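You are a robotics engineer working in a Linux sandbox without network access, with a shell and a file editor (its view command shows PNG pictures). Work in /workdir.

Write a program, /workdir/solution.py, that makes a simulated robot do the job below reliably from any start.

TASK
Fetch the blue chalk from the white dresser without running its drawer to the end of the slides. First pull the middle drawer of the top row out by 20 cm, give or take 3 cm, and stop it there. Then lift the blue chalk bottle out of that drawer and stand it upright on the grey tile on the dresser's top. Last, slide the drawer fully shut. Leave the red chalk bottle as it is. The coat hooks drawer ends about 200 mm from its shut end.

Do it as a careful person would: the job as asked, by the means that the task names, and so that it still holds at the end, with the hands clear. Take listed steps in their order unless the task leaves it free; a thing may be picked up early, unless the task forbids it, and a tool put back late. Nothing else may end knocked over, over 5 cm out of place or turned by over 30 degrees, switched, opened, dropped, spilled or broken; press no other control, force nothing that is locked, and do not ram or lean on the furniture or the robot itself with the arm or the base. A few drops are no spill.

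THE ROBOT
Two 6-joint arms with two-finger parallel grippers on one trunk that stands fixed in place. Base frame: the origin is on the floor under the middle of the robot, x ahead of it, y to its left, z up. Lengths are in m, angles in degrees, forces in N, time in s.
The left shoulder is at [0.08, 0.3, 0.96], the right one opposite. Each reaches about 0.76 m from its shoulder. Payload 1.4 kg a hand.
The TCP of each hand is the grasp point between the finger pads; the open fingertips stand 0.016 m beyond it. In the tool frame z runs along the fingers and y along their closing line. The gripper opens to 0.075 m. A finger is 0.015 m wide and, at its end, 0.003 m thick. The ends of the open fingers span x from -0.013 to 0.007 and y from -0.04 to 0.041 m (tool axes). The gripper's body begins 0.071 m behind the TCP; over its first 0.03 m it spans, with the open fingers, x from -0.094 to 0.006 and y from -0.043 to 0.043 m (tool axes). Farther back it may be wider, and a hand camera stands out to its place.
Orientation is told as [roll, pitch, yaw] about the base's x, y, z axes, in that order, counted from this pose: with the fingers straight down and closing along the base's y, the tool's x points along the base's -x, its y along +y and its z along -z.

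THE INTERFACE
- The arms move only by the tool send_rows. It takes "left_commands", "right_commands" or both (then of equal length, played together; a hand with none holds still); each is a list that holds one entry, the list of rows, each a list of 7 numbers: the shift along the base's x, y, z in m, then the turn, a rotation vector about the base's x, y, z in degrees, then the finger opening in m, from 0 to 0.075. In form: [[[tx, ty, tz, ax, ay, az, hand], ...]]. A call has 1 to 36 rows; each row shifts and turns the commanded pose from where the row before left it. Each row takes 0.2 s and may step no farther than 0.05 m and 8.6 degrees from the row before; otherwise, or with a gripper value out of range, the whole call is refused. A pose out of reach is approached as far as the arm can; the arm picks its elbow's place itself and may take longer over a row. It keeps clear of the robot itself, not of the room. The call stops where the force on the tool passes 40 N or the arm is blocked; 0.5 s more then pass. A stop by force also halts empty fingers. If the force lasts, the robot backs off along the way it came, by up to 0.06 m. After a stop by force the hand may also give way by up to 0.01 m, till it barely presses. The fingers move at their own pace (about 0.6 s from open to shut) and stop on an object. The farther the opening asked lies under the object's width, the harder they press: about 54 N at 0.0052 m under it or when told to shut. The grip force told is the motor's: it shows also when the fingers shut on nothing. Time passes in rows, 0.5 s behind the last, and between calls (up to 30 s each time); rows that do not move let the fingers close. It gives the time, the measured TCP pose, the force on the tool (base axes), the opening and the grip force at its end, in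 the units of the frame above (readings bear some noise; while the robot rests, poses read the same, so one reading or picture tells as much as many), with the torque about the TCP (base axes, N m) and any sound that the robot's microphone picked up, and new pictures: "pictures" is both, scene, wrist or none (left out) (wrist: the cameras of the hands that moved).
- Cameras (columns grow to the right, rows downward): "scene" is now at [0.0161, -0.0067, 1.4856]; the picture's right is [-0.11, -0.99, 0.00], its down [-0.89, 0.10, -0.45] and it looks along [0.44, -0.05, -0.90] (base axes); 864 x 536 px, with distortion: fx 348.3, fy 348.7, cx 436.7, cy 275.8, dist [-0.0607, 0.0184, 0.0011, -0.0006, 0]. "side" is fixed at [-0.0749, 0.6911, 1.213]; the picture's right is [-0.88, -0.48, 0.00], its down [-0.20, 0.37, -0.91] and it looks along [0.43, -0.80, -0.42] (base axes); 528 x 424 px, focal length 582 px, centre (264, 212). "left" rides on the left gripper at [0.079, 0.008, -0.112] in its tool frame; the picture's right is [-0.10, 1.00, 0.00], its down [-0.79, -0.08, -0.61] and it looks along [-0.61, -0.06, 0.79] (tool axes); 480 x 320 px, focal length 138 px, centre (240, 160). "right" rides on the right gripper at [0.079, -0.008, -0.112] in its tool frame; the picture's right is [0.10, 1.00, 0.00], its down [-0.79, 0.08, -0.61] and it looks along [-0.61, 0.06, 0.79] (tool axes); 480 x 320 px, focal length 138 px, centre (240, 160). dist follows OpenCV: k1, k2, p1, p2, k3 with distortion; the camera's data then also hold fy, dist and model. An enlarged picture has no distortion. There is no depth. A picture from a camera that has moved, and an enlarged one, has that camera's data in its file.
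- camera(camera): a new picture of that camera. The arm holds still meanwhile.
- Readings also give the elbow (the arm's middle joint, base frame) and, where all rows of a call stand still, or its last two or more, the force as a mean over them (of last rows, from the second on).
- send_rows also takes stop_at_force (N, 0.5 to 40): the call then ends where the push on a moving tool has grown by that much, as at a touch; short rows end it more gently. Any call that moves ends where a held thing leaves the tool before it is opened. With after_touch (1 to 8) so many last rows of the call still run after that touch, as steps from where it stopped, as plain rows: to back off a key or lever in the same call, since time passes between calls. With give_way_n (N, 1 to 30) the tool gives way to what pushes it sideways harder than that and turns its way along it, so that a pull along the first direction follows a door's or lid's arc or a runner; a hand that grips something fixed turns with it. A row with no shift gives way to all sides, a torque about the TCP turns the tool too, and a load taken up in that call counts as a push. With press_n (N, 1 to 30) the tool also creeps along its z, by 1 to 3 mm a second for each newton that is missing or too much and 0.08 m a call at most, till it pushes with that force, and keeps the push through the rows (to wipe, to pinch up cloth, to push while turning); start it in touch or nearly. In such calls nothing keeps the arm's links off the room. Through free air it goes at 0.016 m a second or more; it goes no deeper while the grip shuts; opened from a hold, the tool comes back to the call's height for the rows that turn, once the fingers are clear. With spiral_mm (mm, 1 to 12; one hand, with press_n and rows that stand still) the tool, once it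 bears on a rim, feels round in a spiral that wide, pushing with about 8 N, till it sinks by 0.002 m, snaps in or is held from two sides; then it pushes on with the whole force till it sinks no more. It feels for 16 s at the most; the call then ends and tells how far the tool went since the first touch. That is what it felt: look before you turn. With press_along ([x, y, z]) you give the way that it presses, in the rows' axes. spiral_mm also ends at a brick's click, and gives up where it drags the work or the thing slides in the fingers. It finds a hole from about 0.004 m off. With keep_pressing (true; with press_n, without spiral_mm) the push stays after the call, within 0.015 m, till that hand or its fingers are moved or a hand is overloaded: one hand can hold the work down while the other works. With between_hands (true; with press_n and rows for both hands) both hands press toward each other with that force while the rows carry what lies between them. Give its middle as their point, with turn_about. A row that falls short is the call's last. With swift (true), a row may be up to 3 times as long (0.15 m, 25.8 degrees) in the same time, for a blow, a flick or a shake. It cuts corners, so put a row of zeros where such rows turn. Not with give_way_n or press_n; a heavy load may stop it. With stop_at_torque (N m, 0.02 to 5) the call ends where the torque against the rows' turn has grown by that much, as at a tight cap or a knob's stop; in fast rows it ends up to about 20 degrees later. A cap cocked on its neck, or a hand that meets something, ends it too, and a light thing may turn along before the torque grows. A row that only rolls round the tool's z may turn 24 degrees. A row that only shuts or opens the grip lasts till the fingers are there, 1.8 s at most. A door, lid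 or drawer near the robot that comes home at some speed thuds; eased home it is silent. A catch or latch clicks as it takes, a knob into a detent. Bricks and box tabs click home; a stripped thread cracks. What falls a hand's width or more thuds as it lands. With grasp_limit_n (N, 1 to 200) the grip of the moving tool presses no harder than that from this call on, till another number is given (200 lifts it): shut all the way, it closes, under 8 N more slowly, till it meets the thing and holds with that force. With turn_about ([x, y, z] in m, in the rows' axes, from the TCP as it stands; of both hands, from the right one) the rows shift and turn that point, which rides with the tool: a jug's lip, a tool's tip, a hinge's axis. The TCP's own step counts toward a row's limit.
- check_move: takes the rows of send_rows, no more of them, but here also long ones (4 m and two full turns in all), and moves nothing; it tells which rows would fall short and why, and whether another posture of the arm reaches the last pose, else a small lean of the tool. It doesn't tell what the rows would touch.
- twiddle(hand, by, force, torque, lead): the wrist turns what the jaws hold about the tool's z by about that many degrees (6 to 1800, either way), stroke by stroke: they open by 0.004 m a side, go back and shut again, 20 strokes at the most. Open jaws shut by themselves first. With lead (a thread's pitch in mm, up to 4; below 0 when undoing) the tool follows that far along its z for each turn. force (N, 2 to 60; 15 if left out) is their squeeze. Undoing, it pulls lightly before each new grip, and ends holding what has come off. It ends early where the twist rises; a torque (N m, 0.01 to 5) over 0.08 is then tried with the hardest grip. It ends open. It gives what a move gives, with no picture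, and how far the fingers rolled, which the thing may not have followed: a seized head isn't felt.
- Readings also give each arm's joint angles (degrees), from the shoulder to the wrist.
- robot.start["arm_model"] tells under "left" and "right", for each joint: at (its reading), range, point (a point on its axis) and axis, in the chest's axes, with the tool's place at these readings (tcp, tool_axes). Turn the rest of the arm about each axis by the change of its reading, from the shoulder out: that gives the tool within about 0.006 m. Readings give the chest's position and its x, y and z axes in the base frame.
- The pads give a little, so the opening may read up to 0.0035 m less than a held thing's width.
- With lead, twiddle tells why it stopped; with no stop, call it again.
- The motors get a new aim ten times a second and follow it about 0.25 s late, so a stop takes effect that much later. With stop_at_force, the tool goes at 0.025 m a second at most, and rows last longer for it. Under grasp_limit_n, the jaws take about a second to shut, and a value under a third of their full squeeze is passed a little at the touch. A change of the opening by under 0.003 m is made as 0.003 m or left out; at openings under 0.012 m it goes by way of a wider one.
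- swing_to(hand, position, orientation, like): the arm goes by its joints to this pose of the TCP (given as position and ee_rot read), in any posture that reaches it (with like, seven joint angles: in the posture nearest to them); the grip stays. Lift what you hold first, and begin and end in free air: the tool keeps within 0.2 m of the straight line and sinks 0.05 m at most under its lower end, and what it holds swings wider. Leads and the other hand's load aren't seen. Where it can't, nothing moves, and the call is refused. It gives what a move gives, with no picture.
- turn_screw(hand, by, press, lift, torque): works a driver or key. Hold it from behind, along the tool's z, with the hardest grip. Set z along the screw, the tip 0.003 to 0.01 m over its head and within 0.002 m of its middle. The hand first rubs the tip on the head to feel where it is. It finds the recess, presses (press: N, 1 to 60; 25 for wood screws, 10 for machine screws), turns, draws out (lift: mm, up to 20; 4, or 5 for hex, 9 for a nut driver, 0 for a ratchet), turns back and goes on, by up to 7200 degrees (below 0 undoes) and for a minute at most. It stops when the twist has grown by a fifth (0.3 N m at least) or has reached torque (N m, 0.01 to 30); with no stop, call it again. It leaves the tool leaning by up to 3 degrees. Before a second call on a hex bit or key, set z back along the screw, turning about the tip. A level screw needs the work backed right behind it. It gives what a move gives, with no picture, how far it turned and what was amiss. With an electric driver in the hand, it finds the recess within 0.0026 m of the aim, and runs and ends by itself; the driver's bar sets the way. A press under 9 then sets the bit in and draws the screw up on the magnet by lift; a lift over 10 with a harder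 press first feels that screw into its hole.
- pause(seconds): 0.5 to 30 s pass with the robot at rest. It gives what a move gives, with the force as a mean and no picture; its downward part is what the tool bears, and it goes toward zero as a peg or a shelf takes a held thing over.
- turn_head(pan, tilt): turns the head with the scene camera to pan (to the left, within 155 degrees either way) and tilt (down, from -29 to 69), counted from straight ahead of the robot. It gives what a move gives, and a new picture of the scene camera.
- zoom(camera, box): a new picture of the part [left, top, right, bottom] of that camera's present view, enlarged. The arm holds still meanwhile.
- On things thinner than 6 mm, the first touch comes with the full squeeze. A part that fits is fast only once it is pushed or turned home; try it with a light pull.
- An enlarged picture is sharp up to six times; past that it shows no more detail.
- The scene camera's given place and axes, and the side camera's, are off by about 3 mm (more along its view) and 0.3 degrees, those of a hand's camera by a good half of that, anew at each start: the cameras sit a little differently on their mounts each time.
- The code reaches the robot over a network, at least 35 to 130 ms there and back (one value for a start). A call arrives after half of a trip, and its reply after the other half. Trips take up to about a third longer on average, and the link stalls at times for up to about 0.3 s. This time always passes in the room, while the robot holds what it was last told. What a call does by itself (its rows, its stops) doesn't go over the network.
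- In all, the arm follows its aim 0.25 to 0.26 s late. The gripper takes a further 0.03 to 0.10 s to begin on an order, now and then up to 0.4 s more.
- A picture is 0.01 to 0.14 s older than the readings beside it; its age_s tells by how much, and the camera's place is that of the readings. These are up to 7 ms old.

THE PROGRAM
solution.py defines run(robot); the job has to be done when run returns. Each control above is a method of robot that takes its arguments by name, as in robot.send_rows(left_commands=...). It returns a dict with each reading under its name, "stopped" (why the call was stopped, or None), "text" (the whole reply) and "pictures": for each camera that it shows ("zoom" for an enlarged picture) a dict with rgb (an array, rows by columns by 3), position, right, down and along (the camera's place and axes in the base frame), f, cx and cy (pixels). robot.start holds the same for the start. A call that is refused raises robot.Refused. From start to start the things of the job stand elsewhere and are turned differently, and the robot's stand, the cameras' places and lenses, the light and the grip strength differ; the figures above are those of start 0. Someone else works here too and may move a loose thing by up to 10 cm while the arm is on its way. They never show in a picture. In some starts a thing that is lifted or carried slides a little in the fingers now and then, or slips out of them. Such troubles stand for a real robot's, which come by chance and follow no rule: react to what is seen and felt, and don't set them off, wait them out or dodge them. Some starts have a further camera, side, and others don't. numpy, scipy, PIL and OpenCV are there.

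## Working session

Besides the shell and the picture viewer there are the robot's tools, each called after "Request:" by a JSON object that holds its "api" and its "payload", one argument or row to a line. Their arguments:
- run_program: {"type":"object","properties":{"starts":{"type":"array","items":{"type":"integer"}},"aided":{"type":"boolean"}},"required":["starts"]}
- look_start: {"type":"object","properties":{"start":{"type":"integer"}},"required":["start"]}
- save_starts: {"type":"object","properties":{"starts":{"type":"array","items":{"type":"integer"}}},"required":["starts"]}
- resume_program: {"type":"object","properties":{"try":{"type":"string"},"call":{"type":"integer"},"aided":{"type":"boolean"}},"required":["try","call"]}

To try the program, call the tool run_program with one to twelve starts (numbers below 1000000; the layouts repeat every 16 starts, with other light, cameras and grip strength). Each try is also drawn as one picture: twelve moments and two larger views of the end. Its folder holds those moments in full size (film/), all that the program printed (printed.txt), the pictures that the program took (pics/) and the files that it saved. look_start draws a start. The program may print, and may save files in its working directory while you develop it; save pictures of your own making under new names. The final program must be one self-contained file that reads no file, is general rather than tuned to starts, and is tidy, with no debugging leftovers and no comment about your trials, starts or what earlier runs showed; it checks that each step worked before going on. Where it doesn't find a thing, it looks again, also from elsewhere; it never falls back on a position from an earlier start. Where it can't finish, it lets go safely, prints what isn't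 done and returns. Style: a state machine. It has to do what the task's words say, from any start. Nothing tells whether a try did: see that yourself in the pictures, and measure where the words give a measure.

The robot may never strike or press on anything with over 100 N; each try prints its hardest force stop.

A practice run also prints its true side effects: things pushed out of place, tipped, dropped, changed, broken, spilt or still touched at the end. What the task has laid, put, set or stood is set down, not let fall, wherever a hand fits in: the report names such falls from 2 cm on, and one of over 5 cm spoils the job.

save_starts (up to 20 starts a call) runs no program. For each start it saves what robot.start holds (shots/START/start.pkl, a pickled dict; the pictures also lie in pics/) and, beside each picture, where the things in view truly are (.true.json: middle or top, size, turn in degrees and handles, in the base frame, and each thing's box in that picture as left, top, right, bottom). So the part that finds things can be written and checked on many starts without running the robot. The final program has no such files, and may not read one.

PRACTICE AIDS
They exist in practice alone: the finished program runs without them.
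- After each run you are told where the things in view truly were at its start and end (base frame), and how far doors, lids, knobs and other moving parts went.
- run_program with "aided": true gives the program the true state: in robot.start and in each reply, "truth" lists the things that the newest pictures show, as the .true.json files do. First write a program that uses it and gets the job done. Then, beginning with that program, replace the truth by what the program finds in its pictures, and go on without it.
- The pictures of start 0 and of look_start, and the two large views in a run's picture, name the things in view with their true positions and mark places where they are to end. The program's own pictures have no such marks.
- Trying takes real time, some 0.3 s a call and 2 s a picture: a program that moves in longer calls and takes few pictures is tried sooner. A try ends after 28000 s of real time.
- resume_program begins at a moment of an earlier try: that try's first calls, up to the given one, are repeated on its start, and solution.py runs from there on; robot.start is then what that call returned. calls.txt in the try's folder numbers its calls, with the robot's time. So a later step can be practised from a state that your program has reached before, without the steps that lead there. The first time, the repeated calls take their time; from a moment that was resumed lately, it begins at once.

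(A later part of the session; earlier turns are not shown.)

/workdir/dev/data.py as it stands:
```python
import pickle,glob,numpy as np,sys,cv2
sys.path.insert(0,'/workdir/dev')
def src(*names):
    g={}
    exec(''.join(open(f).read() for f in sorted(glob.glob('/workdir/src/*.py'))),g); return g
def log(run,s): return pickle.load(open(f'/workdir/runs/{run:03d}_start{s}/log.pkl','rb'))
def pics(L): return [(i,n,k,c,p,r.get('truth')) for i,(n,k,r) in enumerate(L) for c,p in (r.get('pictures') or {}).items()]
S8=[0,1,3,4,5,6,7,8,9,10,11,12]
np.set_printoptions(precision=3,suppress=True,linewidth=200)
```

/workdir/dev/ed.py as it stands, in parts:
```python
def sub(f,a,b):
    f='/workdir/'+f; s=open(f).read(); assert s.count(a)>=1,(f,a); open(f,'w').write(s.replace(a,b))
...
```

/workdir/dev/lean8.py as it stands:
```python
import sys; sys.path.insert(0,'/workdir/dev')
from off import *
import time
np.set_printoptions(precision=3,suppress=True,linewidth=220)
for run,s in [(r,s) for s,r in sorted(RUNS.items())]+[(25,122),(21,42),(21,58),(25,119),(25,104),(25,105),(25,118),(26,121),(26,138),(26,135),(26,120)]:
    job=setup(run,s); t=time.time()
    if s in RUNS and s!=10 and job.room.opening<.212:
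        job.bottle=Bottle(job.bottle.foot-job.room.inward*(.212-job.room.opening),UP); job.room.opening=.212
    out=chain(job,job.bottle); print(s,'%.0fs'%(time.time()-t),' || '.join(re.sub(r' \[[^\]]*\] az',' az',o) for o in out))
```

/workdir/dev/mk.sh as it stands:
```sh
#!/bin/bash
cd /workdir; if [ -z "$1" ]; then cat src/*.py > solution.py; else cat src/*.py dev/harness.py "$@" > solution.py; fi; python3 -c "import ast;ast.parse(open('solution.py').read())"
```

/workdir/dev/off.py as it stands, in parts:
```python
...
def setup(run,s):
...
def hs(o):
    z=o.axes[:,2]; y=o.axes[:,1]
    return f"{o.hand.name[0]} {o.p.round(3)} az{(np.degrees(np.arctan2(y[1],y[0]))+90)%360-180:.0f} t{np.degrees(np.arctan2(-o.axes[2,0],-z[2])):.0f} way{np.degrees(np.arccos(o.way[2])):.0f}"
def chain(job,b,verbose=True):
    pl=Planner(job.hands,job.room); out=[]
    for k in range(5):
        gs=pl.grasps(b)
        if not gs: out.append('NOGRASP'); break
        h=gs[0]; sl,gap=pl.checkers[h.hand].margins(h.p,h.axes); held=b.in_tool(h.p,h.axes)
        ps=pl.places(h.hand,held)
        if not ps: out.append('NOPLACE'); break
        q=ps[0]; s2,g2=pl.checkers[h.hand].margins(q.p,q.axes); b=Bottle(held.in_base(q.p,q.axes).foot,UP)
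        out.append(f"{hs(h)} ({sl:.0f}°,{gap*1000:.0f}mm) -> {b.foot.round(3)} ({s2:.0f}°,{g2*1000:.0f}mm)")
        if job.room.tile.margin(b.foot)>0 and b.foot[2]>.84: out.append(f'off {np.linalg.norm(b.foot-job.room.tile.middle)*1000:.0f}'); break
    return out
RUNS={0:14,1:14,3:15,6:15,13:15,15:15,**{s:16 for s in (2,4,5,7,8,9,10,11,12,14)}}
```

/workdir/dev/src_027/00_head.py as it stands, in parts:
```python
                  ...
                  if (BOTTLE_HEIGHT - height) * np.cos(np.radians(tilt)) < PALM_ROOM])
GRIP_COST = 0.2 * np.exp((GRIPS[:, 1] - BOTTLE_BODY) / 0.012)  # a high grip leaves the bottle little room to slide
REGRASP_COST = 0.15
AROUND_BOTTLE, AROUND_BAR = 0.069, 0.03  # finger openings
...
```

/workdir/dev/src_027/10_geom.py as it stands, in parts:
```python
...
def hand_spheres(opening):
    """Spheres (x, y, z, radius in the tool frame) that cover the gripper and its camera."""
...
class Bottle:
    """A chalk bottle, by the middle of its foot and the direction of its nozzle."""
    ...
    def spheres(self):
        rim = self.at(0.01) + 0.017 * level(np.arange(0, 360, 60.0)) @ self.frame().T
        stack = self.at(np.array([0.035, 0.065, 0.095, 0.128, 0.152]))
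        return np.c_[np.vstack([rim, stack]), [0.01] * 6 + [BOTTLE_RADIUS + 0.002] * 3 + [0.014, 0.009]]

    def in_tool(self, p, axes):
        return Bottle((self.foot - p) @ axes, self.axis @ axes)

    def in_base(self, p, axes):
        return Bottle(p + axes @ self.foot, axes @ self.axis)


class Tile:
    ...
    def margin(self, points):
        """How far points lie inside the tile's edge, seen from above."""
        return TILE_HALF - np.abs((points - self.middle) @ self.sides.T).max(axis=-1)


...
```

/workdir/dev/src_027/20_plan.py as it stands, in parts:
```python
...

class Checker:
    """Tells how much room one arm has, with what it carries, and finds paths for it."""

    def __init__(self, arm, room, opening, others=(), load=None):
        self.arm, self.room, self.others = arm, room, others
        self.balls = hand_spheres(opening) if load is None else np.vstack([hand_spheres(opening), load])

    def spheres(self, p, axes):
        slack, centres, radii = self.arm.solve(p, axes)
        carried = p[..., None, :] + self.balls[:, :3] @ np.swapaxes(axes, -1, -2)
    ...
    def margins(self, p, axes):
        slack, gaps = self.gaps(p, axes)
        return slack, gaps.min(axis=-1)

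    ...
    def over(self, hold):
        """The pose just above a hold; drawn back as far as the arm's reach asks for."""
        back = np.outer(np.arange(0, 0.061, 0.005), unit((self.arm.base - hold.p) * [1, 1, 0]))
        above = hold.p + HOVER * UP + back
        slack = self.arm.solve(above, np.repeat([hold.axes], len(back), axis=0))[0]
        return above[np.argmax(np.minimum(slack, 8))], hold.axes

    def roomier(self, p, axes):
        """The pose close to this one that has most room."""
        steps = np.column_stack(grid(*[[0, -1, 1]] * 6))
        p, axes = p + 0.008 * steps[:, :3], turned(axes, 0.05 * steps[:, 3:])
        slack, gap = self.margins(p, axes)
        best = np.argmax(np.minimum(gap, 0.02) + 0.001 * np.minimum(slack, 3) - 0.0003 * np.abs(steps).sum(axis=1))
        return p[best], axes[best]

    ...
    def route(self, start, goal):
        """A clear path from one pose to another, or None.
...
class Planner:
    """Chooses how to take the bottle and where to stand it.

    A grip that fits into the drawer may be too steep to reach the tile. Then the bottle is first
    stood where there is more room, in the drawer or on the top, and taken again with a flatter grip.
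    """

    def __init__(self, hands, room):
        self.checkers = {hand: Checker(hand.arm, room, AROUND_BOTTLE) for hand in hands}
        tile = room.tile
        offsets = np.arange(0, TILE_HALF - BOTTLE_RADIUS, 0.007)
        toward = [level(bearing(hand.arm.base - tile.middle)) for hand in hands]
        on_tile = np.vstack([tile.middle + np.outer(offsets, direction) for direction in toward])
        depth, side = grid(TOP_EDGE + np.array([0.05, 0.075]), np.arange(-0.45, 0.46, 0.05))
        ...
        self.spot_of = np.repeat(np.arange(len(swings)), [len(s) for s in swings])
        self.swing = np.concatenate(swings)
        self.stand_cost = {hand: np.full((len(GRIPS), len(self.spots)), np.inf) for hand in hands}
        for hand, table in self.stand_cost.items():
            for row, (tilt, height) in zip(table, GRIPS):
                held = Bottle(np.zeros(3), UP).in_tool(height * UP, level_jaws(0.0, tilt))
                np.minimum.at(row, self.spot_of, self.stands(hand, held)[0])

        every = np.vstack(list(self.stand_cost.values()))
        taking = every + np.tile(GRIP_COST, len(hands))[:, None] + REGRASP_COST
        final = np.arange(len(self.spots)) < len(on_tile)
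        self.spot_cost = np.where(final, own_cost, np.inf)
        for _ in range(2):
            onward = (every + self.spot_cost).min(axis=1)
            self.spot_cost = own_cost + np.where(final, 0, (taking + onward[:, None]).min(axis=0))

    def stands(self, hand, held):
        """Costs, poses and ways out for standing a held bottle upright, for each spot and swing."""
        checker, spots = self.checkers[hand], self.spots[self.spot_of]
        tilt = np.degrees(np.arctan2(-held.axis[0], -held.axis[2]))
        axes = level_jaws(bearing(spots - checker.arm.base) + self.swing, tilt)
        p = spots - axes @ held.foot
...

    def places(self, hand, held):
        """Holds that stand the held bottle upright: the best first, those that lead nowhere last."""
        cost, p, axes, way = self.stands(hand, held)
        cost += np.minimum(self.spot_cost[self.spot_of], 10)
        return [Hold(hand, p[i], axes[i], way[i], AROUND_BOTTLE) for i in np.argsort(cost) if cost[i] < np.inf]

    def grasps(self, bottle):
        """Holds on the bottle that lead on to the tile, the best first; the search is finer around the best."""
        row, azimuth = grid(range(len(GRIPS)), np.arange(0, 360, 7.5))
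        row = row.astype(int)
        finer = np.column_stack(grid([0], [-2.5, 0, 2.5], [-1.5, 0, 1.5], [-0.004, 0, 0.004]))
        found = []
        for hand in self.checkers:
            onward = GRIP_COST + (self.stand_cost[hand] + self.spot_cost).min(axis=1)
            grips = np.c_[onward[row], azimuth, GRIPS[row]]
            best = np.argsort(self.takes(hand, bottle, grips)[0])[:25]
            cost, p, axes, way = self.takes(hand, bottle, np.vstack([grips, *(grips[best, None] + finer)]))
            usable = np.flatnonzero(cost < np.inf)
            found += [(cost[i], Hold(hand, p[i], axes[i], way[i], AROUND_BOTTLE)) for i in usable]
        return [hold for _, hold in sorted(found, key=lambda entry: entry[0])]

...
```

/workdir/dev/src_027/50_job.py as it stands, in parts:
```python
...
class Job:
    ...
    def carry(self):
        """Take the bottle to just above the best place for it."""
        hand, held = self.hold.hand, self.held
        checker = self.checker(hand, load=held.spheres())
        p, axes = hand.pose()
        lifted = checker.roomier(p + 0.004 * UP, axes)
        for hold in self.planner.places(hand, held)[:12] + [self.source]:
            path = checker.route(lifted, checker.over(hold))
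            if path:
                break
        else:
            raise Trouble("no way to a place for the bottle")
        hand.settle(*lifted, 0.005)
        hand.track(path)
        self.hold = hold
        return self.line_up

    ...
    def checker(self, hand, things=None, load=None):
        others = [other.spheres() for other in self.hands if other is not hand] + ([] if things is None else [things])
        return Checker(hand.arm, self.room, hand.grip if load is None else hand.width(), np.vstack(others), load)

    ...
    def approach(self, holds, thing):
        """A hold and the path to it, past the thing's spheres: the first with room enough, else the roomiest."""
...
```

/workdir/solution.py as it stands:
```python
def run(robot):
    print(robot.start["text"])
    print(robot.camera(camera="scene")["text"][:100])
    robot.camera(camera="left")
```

View /workdir/pics/hooks.png

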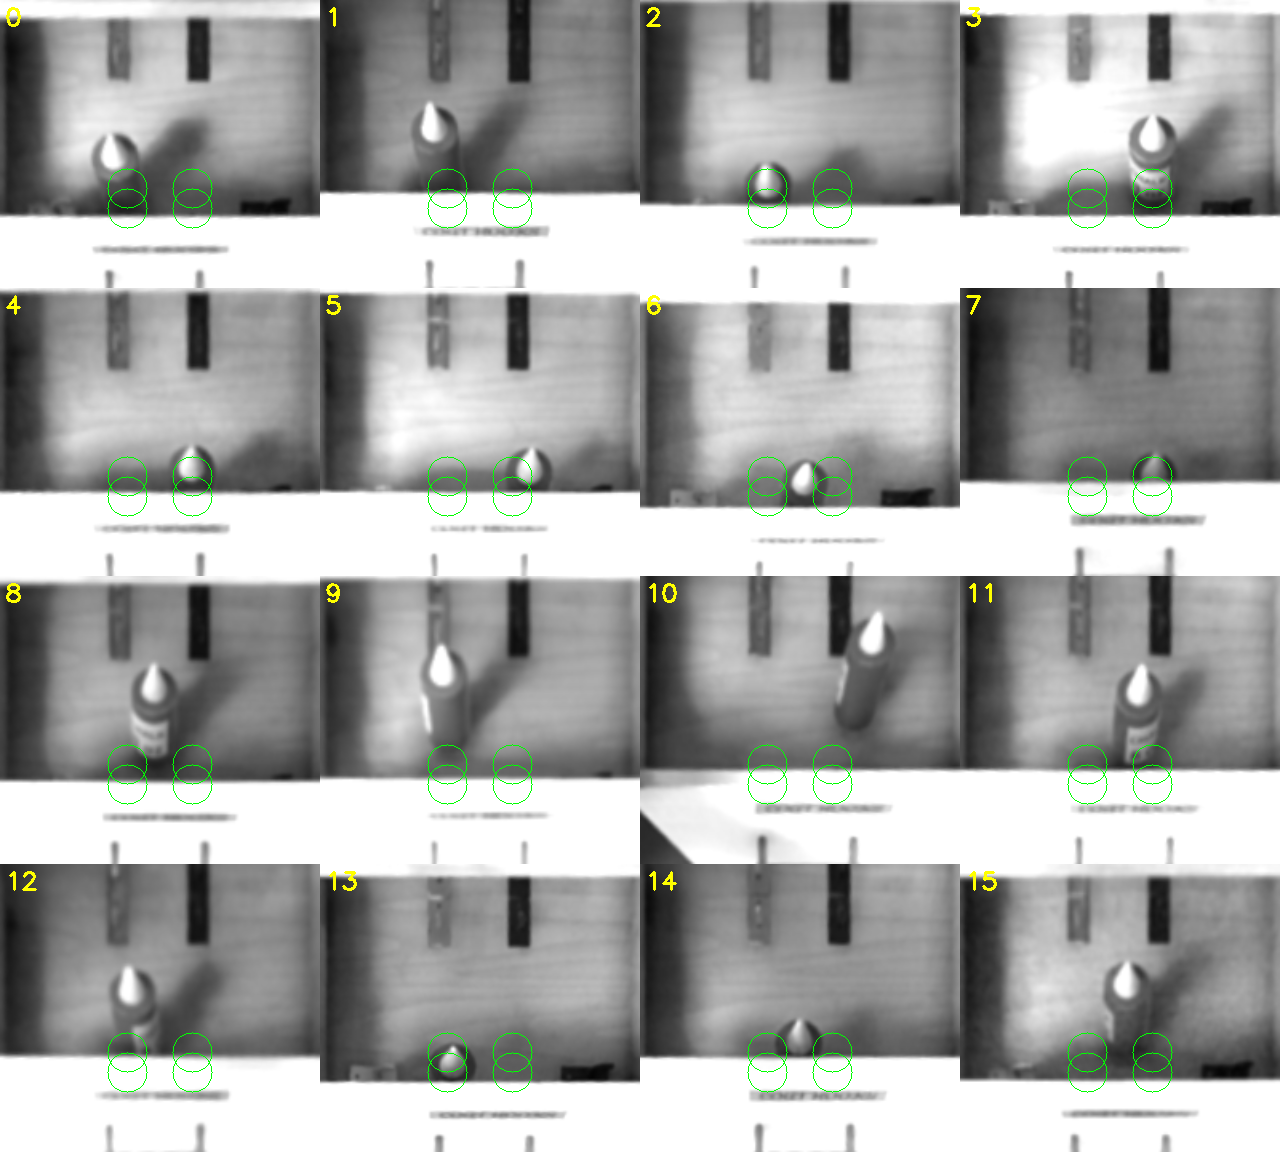

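```bash
cd /workdir; cat dev/ed.py; cat > dev/e29.py <<'EOF'
import sys; sys.path.insert(0,'/workdir/dev')
from ed import *
sub(H,'''GRIP_COST = 0.2 * np.exp((GRIPS[:, 1] - BOTTLE_BODY) / 0.012)  # a high grip leaves the bottle little room to slide
''','')
sub(P,'''class Checker:
''','''def slip_cost(height, climb):
    """A cost for gripping the bottle so high that it has little room to slide; the more, the farther it could fall."""
    return (0.2 + 7.0 * np.abs(climb)) * np.exp((height - BOTTLE_BODY) / 0.012)


class Checker:
''')
sub(P,'''    A grip that fits into the drawer may be too steep to reach the tile. Then the bottle is first
    stood where there is more room, in the drawer or on the top, and taken again with a flatter grip.
''','''    A grip that fits into the drawer may be too steep to reach the tile, or too near the bottle's shoulder
    for a long lift. Then the bottle is first stood where there is more room, in the drawer or on the top,
    and taken again with a better grip.
''')
sub(P,'''        every = np.vstack(list(self.stand_cost.values()))
        taking = every + np.tile(GRIP_COST, len(hands))[:, None] + REGRASP_COST
        final = np.arange(len(self.spots)) < len(on_tile)
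        self.spot_cost = np.where(final, own_cost, np.inf)
        for _ in range(2):
            onward = (every + self.spot_cost).min(axis=1)
            self.spot_cost = own_cost + np.where(final, 0, (taking + onward[:, None]).min(axis=0))
''','''        final = np.arange(len(self.spots)) < len(on_tile)
        self.spot_cost = np.where(final, own_cost, np.inf)
        for _ in range(2):
            again = [table + np.column_stack([self.onward(hand, spot) for spot in self.spots])
                     for hand, table in self.stand_cost.items()]
            self.spot_cost = own_cost + np.where(final, 0, REGRASP_COST + np.vstack(again).min(axis=0))

    def onward(self, hand, foot):
        """For each grip on a bottle that stands here: the least cost of going on to the tile."""
        return (slip_cost(GRIPS[:, 1:], self.spots[:, 2] - foot[2]) + self.stand_cost[hand] + self.spot_cost).min(axis=1)
''')
sub(P,'''    def places(self, hand, held):
        """Holds that stand the held bottle upright: the best first, those that lead nowhere last."""
        cost, p, axes, way = self.stands(hand, held)
        cost += np.minimum(self.spot_cost[self.spot_of], 10)
''','''    def places(self, hand, held, foot):
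        """Holds that stand the held bottle, its foot now here, upright: the best first, those that lead nowhere last."""
        cost, p, axes, way = self.stands(hand, held)
        height = min(-held.foot @ held.axis, BOTTLE_BODY)
        cost += (slip_cost(height, self.spots[:, 2] - foot[2]) + np.minimum(self.spot_cost, 10))[self.spot_of]
''')
sub(P,'''            onward = GRIP_COST + (self.stand_cost[hand] + self.spot_cost).min(axis=1)
            grips = np.c_[onward[row], azimuth, GRIPS[row]]
''','''            grips = np.c_[self.onward(hand, bottle.foot)[row], azimuth, GRIPS[row]]
''')
sub(J,"self.planner.places(hand, held)[:12]","self.planner.places(hand, held, p + axes @ held.foot)[:12]")
EOF
python3 dev/e29.py; sed -i 's/ps=pl.places(h.hand,held)/ps=pl.places(h.hand,held,b.foot)/; s/out.append(f"{hs(h)} (/out.append(f"h{-held.foot@held.axis*1000:.0f} {hs(h)} (/' dev/off.py; grep -n "places(" dev/*.py | head; time python3 dev/lean8.py 2>&1 | cut -c1-290
```

```text
def sub(f,a,b):
    f='/workdir/'+f; s=open(f).read(); assert s.count(a)>=1,(f,a); open(f,'w').write(s.replace(a,b))
def cut(f,a,b,new):
    f='/workdir/'+f; s=open(f).read(); i=s.index(a); j=s.index(b,i) if b else len(s); open(f,'w').write(s[:i]+new+s[j:])
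H,G,P,S,B,J=['src/'+x+'.py' for x in '00_head 10_geom 20_plan 30_see 40_body 50_job'.split()]
dev/e29.py:37:sub(P,'''    def places(self, hand, held):
dev/e29.py:41:''','''    def places(self, hand, held, foot):
dev/e29.py:51:sub(J,"self.planner.places(hand, held)[:12]","self.planner.places(hand, held, p + axes @ held.foot)[:12]")
dev/off.py:27:        ps=pl.places(h.hand,held,b.foot)
dev/p7.py:20:        h=gs[0]; held=bo.in_tool(h.p,h.axes); st=pl.places(h.hand,held)[0]; arm=b.arms[h.hand]
dev/q12.py:22:        for q in pl.places(hold.hand,held)[:12]:
dev/q8.py:20:    for k,q in enumerate(pl.places(hold.hand,held)[:12]):
0 3s h76 r az78 t44 way37 (54°,21mm) -> [ 0.595 -0.06   0.849] (40°,72mm) || off 0
1 3s h76 r az70 t50 way50 (42°,20mm) -> [ 0.66  -0.204  0.84 ] (48°,55mm) || h89 r az10 t68 way75 (69°,65mm) -> [ 0.723 -0.034  0.849] (12°,42mm) || off 7
2 3s h103 r az100 t55 way37 (38°,6mm) -> [0.639 0.028 0.849] (10°,94mm) || off 21
3 5s h76 l az-67 t48 way50 (54°,17mm) -> [ 0.566 -0.046  0.84 ] (39°,64mm) || h112 r az18 t84 way87 (39°,44mm) -> [ 0.765 -0.013  0.849] (1°,28mm) || off 28
4 3s h68 l az-102 t70 way87 (20°,8mm) -> [0.69  0.255 0.849] (67°,17mm) || off 0
5 4s h103 l az-100 t53 way50 (40°,8mm) -> [0.613 0.059 0.84 ] (56°,92mm) || h76 r az32 t60 way62 (38°,60mm) -> [ 0.71  -0.112  0.849] (22°,51mm) || off 0
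6 6s h112 l az-60 t-4 way0 (14°,13mm) -> [ 0.393 -0.018  0.593] (30°,18mm) || h76 r az78 t44 way25 (59°,18mm) -> [0.556 0.003 0.84 ] (47°,63mm) || h89 l az-30 t68 way75 (65°,53mm) -> [0.722 0.032 0.849] (12°,42mm) || off 7
7 2s h68 l az-112 t70 way87 (17°,3mm) -> [0.674 0.033 0.849] (46°,47mm) || off 0
8 3s h81 l az-55 t38 way62 (56°,11mm) -> [0.609 0.049 0.849] (8°,77mm) || off 14
9 4s h72 r az55 t54 way62 (48°,12mm) -> [0.62  0.003 0.84 ] (38°,61mm) || h103 l az-25 t78 way75 (55°,45mm) -> [0.749 0.029 0.849] (11°,31mm) || off 21
10 2s h72 l az2 t56 way62 (24°,10mm) -> [0.658 0.531 0.849] (41°,56mm) || off 0
11 3s h76 l az-62 t45 way50 (43°,20mm) -> [0.659 0.124 0.849] (16°,72mm) || off 0
12 4s h68 r az68 t49 way37 (42°,17mm) -> [ 0.663 -0.048  0.84 ] (8°,45mm) || h76 l az-30 t66 way62 (26°,49mm) -> [0.653 0.223 0.849] (71°,76mm) || off 0
13 4s h112 l az-52 t-6 way0 (20°,8mm) -> [ 0.404 -0.019  0.593] (19°,17mm) || h76 r az78 t46 way25 (56°,17mm) -> [ 0.619 -0.05   0.849] (31°,73mm) || off 0
14 4s h103 l az-100 t55 way12 (37°,7mm) -> [0.666 0.049 0.84 ] (20°,92mm) || h89 r az30 t70 way75 (30°,50mm) -> [ 0.743 -0.086  0.849] (15°,38mm) || off 7
15 5s h68 l az-60 t48 way50 (54°,11mm) -> [ 0.569 -0.002  0.84 ] (58°,56mm) || h103 r az30 t74 way75 (59°,52mm) -> [ 0.733 -0.016  0.849] (8°,43mm) || off 14
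122 2s h72 l az2 t56 way62 (24°,9mm) -> [0.658 0.537 0.849] (39°,56mm) || off 0
42 2s h72 l az2 t56 way62 (20°,10mm) -> [0.644 0.533 0.849] (51°,56mm) || off 0
58 2s h72 l az2 t56 way62 (21°,10mm) -> [0.648 0.533 0.849] (48°,56mm) || off 0
119 2s h68 l az-112 t70 way87 (19°,5mm) -> [0.676 0.032 0.849] (44°,44mm) || off 0
104 3s h81 l az-55 t38 way62 (55°,10mm) -> [0.612 0.053 0.849] (7°,77mm) || off 14
105 4s h76 r az58 t53 way75 (49°,11mm) -> [0.615 0.049 0.84 ] (22°,65mm) || h103 l az-22 t78 way75 (52°,46mm) -> [0.751 0.023 0.849] (7°,31mm) || off 14
118 5s h89 l az-105 t54 way12 (40°,6mm) -> [0.563 0.197 0.84 ] (69°,68mm) || h103 l az-12 t74 way75 (50°,63mm) -> [0.733 0.025 0.849] (11°,43mm) || off 7
121 4s h76 r az58 t53 way75 (50°,12mm) -> [0.608 0.051 0.84 ] (26°,65mm) || h103 l az-25 t74 way75 (61°,56mm) -> [0.738 0.032 0.849] (10°,43mm) || off 21
138 2s h72 l az2 t56 way62 (22°,10mm) -> [0.651 0.525 0.849] (48°,56mm) || off 0
135 2s h68 l az-112 t70 way87 (19°,5mm) -> [0.682 0.039 0.849] (42°,44mm) || off 0
120 3s h76 r az60 t54 way50 (53°,12mm) -> [0.622 0.047 0.849] (15°,74mm) || off 7
real	1m39.236s
user	1m37.734s
sys	0m0.570s
```

```bash
cd /workdir; cat dev/q12.py; cat dev/harness.py | head -60
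```

```text
from off import *
from multiprocessing import Pool
import copy
base=setup(16,2)
def one(seed):
    rng=np.random.default_rng(seed); job=base; old=job.room
    r=Room([rng.choice([.467,.517,.567]),rng.choice([-.05,0,.05]),0],0.); r.opening=.213; r.clutter,r.free=old.clutter,old.free
    bd,bs=rng.uniform(.108,.245),rng.uniform(-.07,.07)
    while True:
        td,ts=rng.uniform(.09,.33),rng.uniform(-.12,.2); m=r.world([td,ts,TILE_Z])
        if m[0]<.79 and r.room_on_top(m[None])[0]>.1: break
    r.tile=Tile(m,rng.uniform(0,90)); j=copy.copy(job); j.room=r; j.failed_holds=[]
    b=Bottle(r.world([bd-r.opening,bs,FLOOR_Z]),UP); pl=Planner(j.hands,r); gaps=[]
    for h in j.hands: h.grip=AROUND_BOTTLE
    res='LOOP'
    for k in range(4):
        j.bottle=b; holds=pl.grasps(b)
        try: hold,path=j.approach(holds,b.spheres())
        except Trouble: res='NOWAY' if holds else 'NOGRASP'; break
        held=b.in_tool(hold.p,hold.axes); c=j.checker(hold.hand,load=held.spheres()); c.balls=np.vstack([hand_spheres(.051),held.spheres()])
        st=c.roomier(hold.p+.008*UP,hold.axes); out=None
        for q in pl.places(hold.hand,held)[:12]:
            out=c.route(st,c.over(q))
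            if out: break
        if not out: res='NOCARRY'; break
        gaps+=[path.gap.min(),out.gap.min()]; b=Bottle(held.in_base(q.p,q.axes).foot,UP)
        if r.tile.margin(b.foot)>BOTTLE_RADIUS and b.foot[2]>.84: res='ok'; break
    return res,k+1,min(gaps,default=0),r.origin[:2].round(2),round(bd,3),round(bs,2),round(td,2),round(ts,2)
R=Pool(4).map(one,range(120))
print(Counter((r[0],r[1]) for r in R))
for r in R:
    if r[0]!='ok' or r[2]<.003: print(r[0],r[1],f'{r[2]*1000:.0f}mm',*r[3:])


# ---- dev harness
import pickle, time, functools
np.set_printoptions(precision=4, suppress=True, linewidth=220)
class Logged:
    def __init__(s, robot):
        s._r = robot; s.start = robot.start; s.Refused = robot.Refused; s.log = [('start', {}, robot.start)]; s.f = open('log.txt', 'w'); s.job=None; s.truth={}
    def note(s, *a):
        print(*a, file=s.f, flush=True)
    def __getattr__(s, name):
        fn = getattr(s._r, name)
        def call(**k):
            r = fn(**k); s.log.append((name, k, r))
            for t in r.get('truth') or []:
                s.truth[t['name']+str(t.get('colour',''))]=t
            if name == 'send_rows':
                for h in ('left', 'right'):
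                    if h + '_commands' in k:
                        rows = np.array(k[h + '_commands'][0]); lag=''
                        if s.job:
                            H=[x for x in s.job.hands if x.name==h][0]; lag=((H.aim[0]+rows[:,:3].sum(0)-r[h+'_position'])*1000).round(0)
                        extra = [l for l in r['text'].split('\n') if not l.startswith(('t:', 'left_', 'right_', 'chest', 'head', 'left joints', 'right joints'))]
                        s.note(f"  [{len(s.log)-1}] t{r['t']} {h[0]} n{len(rows)} d{(rows[:,:3].sum(0)*1000).round(0)} a{rows[:,3:6].sum(0).round(0)} g{rows[-1,6]:.3f} ->", r[h + '_position'], r[h + '_ee_rot'], 'lag',lag, 'F', r[h + '_force'], 'w', r[h + '_width'], r[h + '_grip_force'], r['stopped'] or '', extra or '')
            elif name!='check_move' or 'short' in r['text']: s.note(f"  [{len(s.log)-1}] {name}", k if name != 'check_move' else r['text'])
            return r
        return call
    def save(s):
        pickle.dump(s.log, open('log.pkl', 'wb'))
def fmt(o,room=None):
    if isinstance(o,Bottle): return f"B{o.foot.round(4)}{o.axis.round(3)}"
    if isinstance(o,Tile): return f"T{o.middle.round(4)}"
    if isinstance(o,Hold):
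        z=o.axes[:,2]; y=o.axes[:,1]
        return f"H {o.hand.name} {o.p.round(3)} az{(np.degrees(np.arctan2(y[1],y[0]))+90)%360-180:.0f} t{np.degrees(np.arctan2(-o.axes[2,0],-z[2])):.0f} way{np.degrees(np.arccos(o.way[2])):.0f}"
    if isinstance(o,tuple): return '('+', '.join(fmt(x) for x in o)+')'
    if isinstance(o,(Path,View)): return ''
    return str(o)
def run(robot):
    robot=Logged(robot); job=Job(robot); robot.job=job; G=globals(); fits=[]
    def wrap(owner,name,state=False):
        fn=getattr(owner,name) if owner is not None else G[name]
        @functools.wraps(fn)
        def w(*a,**k):
            if state: robot.note('STATE',name,f'cpu{time.process_time():.0f}')
            try: r=fn(*a,**k)
            except Trouble as e:
                robot.note('TROUBLE',name,e); raise
            errs=[((h.error[0]*1000).round(1),np.degrees(Rotation.from_matrix(h.error[1]).as_rotvec()).round(1)) for h in job.hands if h.error[0].any()]
            if state: robot.note('  END',name,'opening',job.room and round(job.room.opening,4),'bottle',fmt(job.bottle),'held',fmt(job.held),'hold',fmt(job.hold),fmt(job.room and job.room.tile),'err',errs)
            elif name=='correct': robot.note('  ERR',errs)
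            else:
                if name=='match_bottle': bs=(a[1],r and a[1].in_base(*r))
                elif name=='find_bottle': bs=(None,r)
                else: bs=(None,None)
                robot.note('  SEE',name,fmt(bs) if 'bottle' in name else fmt(r) if name=='survey_top' else r and (r[0]+r[1]@a[1].handle(a[2]),np.degrees(Rotation.from_matrix(r[1]).as_rotvec()).round(1)))
                fits.append((len(robot.log)-1,name,a[0].position,a[0].axes,[x and (x.foot,x.axis) for x in bs]))
            return r
        if owner is None: G[name]=w
        else: setattr(owner,name,w)
```

```bash
cd /workdir; sed -i 's/pl.places(hold.hand,held)/pl.places(hold.hand,held,b.foot)/' dev/q12.py; cat > dev/full.py <<'EOF'
import sys; sys.path.insert(0,'/workdir/dev')
from off import *
from multiprocessing import Pool
np.set_printoptions(precision=3,suppress=True,linewidth=220)
def one(a):
    run,s=a; j=setup(run,s); r=j.room
    if s%16!=10 and r.opening<.212:
        j.bottle=Bottle(j.bottle.foot-r.inward*(.212-r.opening),UP); r.opening=.212
    b=j.bottle; pl=Planner(j.hands,r); out=[]
    for h in j.hands: h.grip=AROUND_BOTTLE
    for k in range(5):
        j.bottle=b; holds=pl.grasps(b)
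        try: hold,path=j.approach(holds,b.spheres())
        except Trouble: out.append('NOWAY'); break
        n=[i for i,h in enumerate(holds) if h is hold][0]
        held=b.in_tool(hold.p,hold.axes); c=j.checker(hold.hand,load=held.spheres()); c.balls=np.vstack([hand_spheres(.051),held.spheres()])
        st=c.roomier(hold.p+.008*UP,hold.axes); way=None
        for q in pl.places(hold.hand,held,b.foot)[:12]:
            way=c.route(st,c.over(q))
            if way: break
        if not way: out.append('NOCARRY'); break
        b=Bottle(held.in_base(q.p,q.axes).foot,UP); sl,g2=pl.checkers[hold.hand].margins(q.p,q.axes)
        out.append(f"#{n} h{-held.foot@held.axis*1000:.0f} {re.sub(r' .[^a]*. az',' az',hs(hold))} in{path.gap.min()*1000:.0f} out{way.gap.min()*1000:.0f} -> z{b.foot[2]:.3f} ({sl:.0f}°,{g2*1000:.0f})")
        if r.tile.margin(b.foot)>BOTTLE_RADIUS and b.foot[2]>.84: out.append(f'off {np.linalg.norm(b.foot-r.tile.middle)*1000:.0f}'); break
    return f'{s%16}/{s} '+' || '.join(out)
cases=[(r,s) for s,r in sorted(RUNS.items())]+[(25,119),(25,118),(26,135),(28,215),(28,213),(22,5),(22,12),(19,38),(18,36),(18,46),(20,61),(26,121),(26,120)]
cases.sort(key=lambda c:c[1]%16)
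for l in Pool(2).imap(one,cases): print(l,flush=True)
EOF
export OMP_NUM_THREADS=1; time python3 dev/full.py
```

```text
0/0 #0 h76 r az78 t44 way37 in12 out16 -> z0.849 (40°,72) || off 0
1/1 #0 h76 r az70 t50 way50 in15 out16 -> z0.840 (48°,55) || #0 h89 r az10 t68 way75 in22 out16 -> z0.849 (12°,42) || off 7
2/2 #0 h103 r az100 t55 way37 in6 out16 -> z0.849 (10°,94) || off 21
3/3 #0 h76 l az-67 t48 way50 in15 out16 -> z0.840 (39°,64) || #0 h112 r az18 t84 way87 in27 out16 -> z0.849 (1°,28) || off 28
4/4 #5 h89 l az-98 t38 way37 in7 out16 -> z0.840 (21°,76) || #0 h76 l az-20 t54 way50 in15 out16 -> z0.849 (39°,68) || off 0
4/36 #6 h89 l az-98 t44 way37 in6 out16 -> z0.849 (12°,85) || off 14
5/5 #0 h103 l az-100 t53 way50 in8 out16 -> z0.840 (56°,92) || #0 h76 r az32 t60 way62 in18 out16 -> z0.849 (22°,51) || off 0
5/213 #0 h103 l az-100 t56 way50 in8 out16 -> z0.840 (78°,92) || #0 h76 r az35 t62 way62 in18 out16 -> z0.849 (28°,47) || off 0
5/5 #0 h103 l az-100 t53 way50 in8 out16 -> z0.840 (56°,92) || #0 h76 r az32 t60 way62 in18 out16 -> z0.849 (22°,51) || off 0
6/6 #0 h112 l az-60 t-4 way0 in13 out16 -> z0.593 (30°,18) || #0 h76 r az78 t44 way25 in11 out16 -> z0.840 (47°,63) || #0 h89 l az-30 t68 way75 in22 out16 -> z0.849 (12°,42) || off 7
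6/118 #0 h89 l az-105 t54 way12 in6 out15 -> z0.840 (69°,68) || #0 h103 l az-12 t74 way75 in26 out16 -> z0.849 (11°,43) || off 7
6/38 #0 h112 l az-60 t-4 way0 in12 out16 -> z0.593 (27°,15) || #0 h76 r az78 t46 way25 in11 out16 -> z0.840 (52°,64) || #0 h89 l az-30 t68 way75 in22 out16 -> z0.849 (15°,42) || off 14
7/7 #11 h112 r az60 t-2 way0 in4 out14 -> z0.593 (31°,6) || #0 h76 l az-80 t54 way25 in12 out16 -> z0.849 (14°,74) || off 7
7/119 #8 h103 l az-105 t62 way37 in2 out15 -> z0.849 (24°,84) || off 0
7/135 #14 h103 l az-105 t65 way25 in2 out15 -> z0.849 (32°,75) || off 0
7/215 #12 h103 l az-105 t60 way37 in1 out15 -> z0.849 (18°,87) || off 0
8/8 #0 h81 l az-55 t38 way62 in8 out11 -> z0.849 (8°,77) || off 14
8/120 #0 h81 l az-55 t38 way62 in10 out11 -> z0.849 (11°,77) || off 21
9/9 #0 h72 r az55 t54 way62 in12 out14 -> z0.840 (38°,61) || #0 h103 l az-25 t78 way75 in27 out16 -> z0.849 (11°,31) || off 21
9/121 #0 h76 r az58 t53 way75 in12 out12 -> z0.840 (26°,65) || #0 h103 l az-25 t74 way75 in26 out16 -> z0.849 (10°,43) || off 21
10/10 #0 h72 l az2 t56 way62 in5 out7 -> z0.849 (41°,56) || off 0
11/11 #0 h76 l az-62 t45 way50 in15 out16 -> z0.849 (16°,72) || off 0
12/12 #0 h68 r az68 t49 way37 in9 out16 -> z0.840 (8°,45) || #0 h76 l az-30 t66 way62 in18 out16 -> z0.849 (71°,76) || off 0
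12/12 #0 h68 r az68 t49 way37 in9 out16 -> z0.840 (8°,45) || #0 h76 l az-30 t66 way62 in18 out16 -> z0.849 (71°,76) || off 0
13/13 #0 h112 l az-52 t-6 way0 in8 out15 -> z0.593 (19°,17) || #0 h76 r az78 t46 way25 in11 out16 -> z0.849 (31°,73) || off 0
13/61 #0 h112 l az-55 t-6 way0 in9 out15 -> z0.593 (21°,16) || #0 h76 r az78 t46 way25 in11 out16 -> z0.849 (27°,73) || off 0
14/14 #0 h103 l az-100 t55 way12 in7 out16 -> z0.840 (20°,92) || #0 h89 r az30 t70 way75 in22 out16 -> z0.849 (15°,38) || off 7
14/46 #0 h103 l az-100 t55 way25 in5 out16 -> z0.840 (19°,92) || #0 h89 r az30 t70 way75 in22 out16 -> z0.849 (14°,38) || off 7
15/15 #0 h68 l az-60 t48 way50 in8 out16 -> z0.840 (58°,56) || #0 h103 r az30 t74 way75 in26 out16 -> z0.849 (8°,43) || off 14
real	1m16.997s
user	2m26.260s
sys	0m2.009s
```

```bash
cd /workdir; awk 'length>120{print FILENAME": "FNR": "length}' src/*.py; dev/mk.sh dev/none.py
```

```text
src/20_plan.py: 229: 121
src/20_plan.py: 241: 121
```

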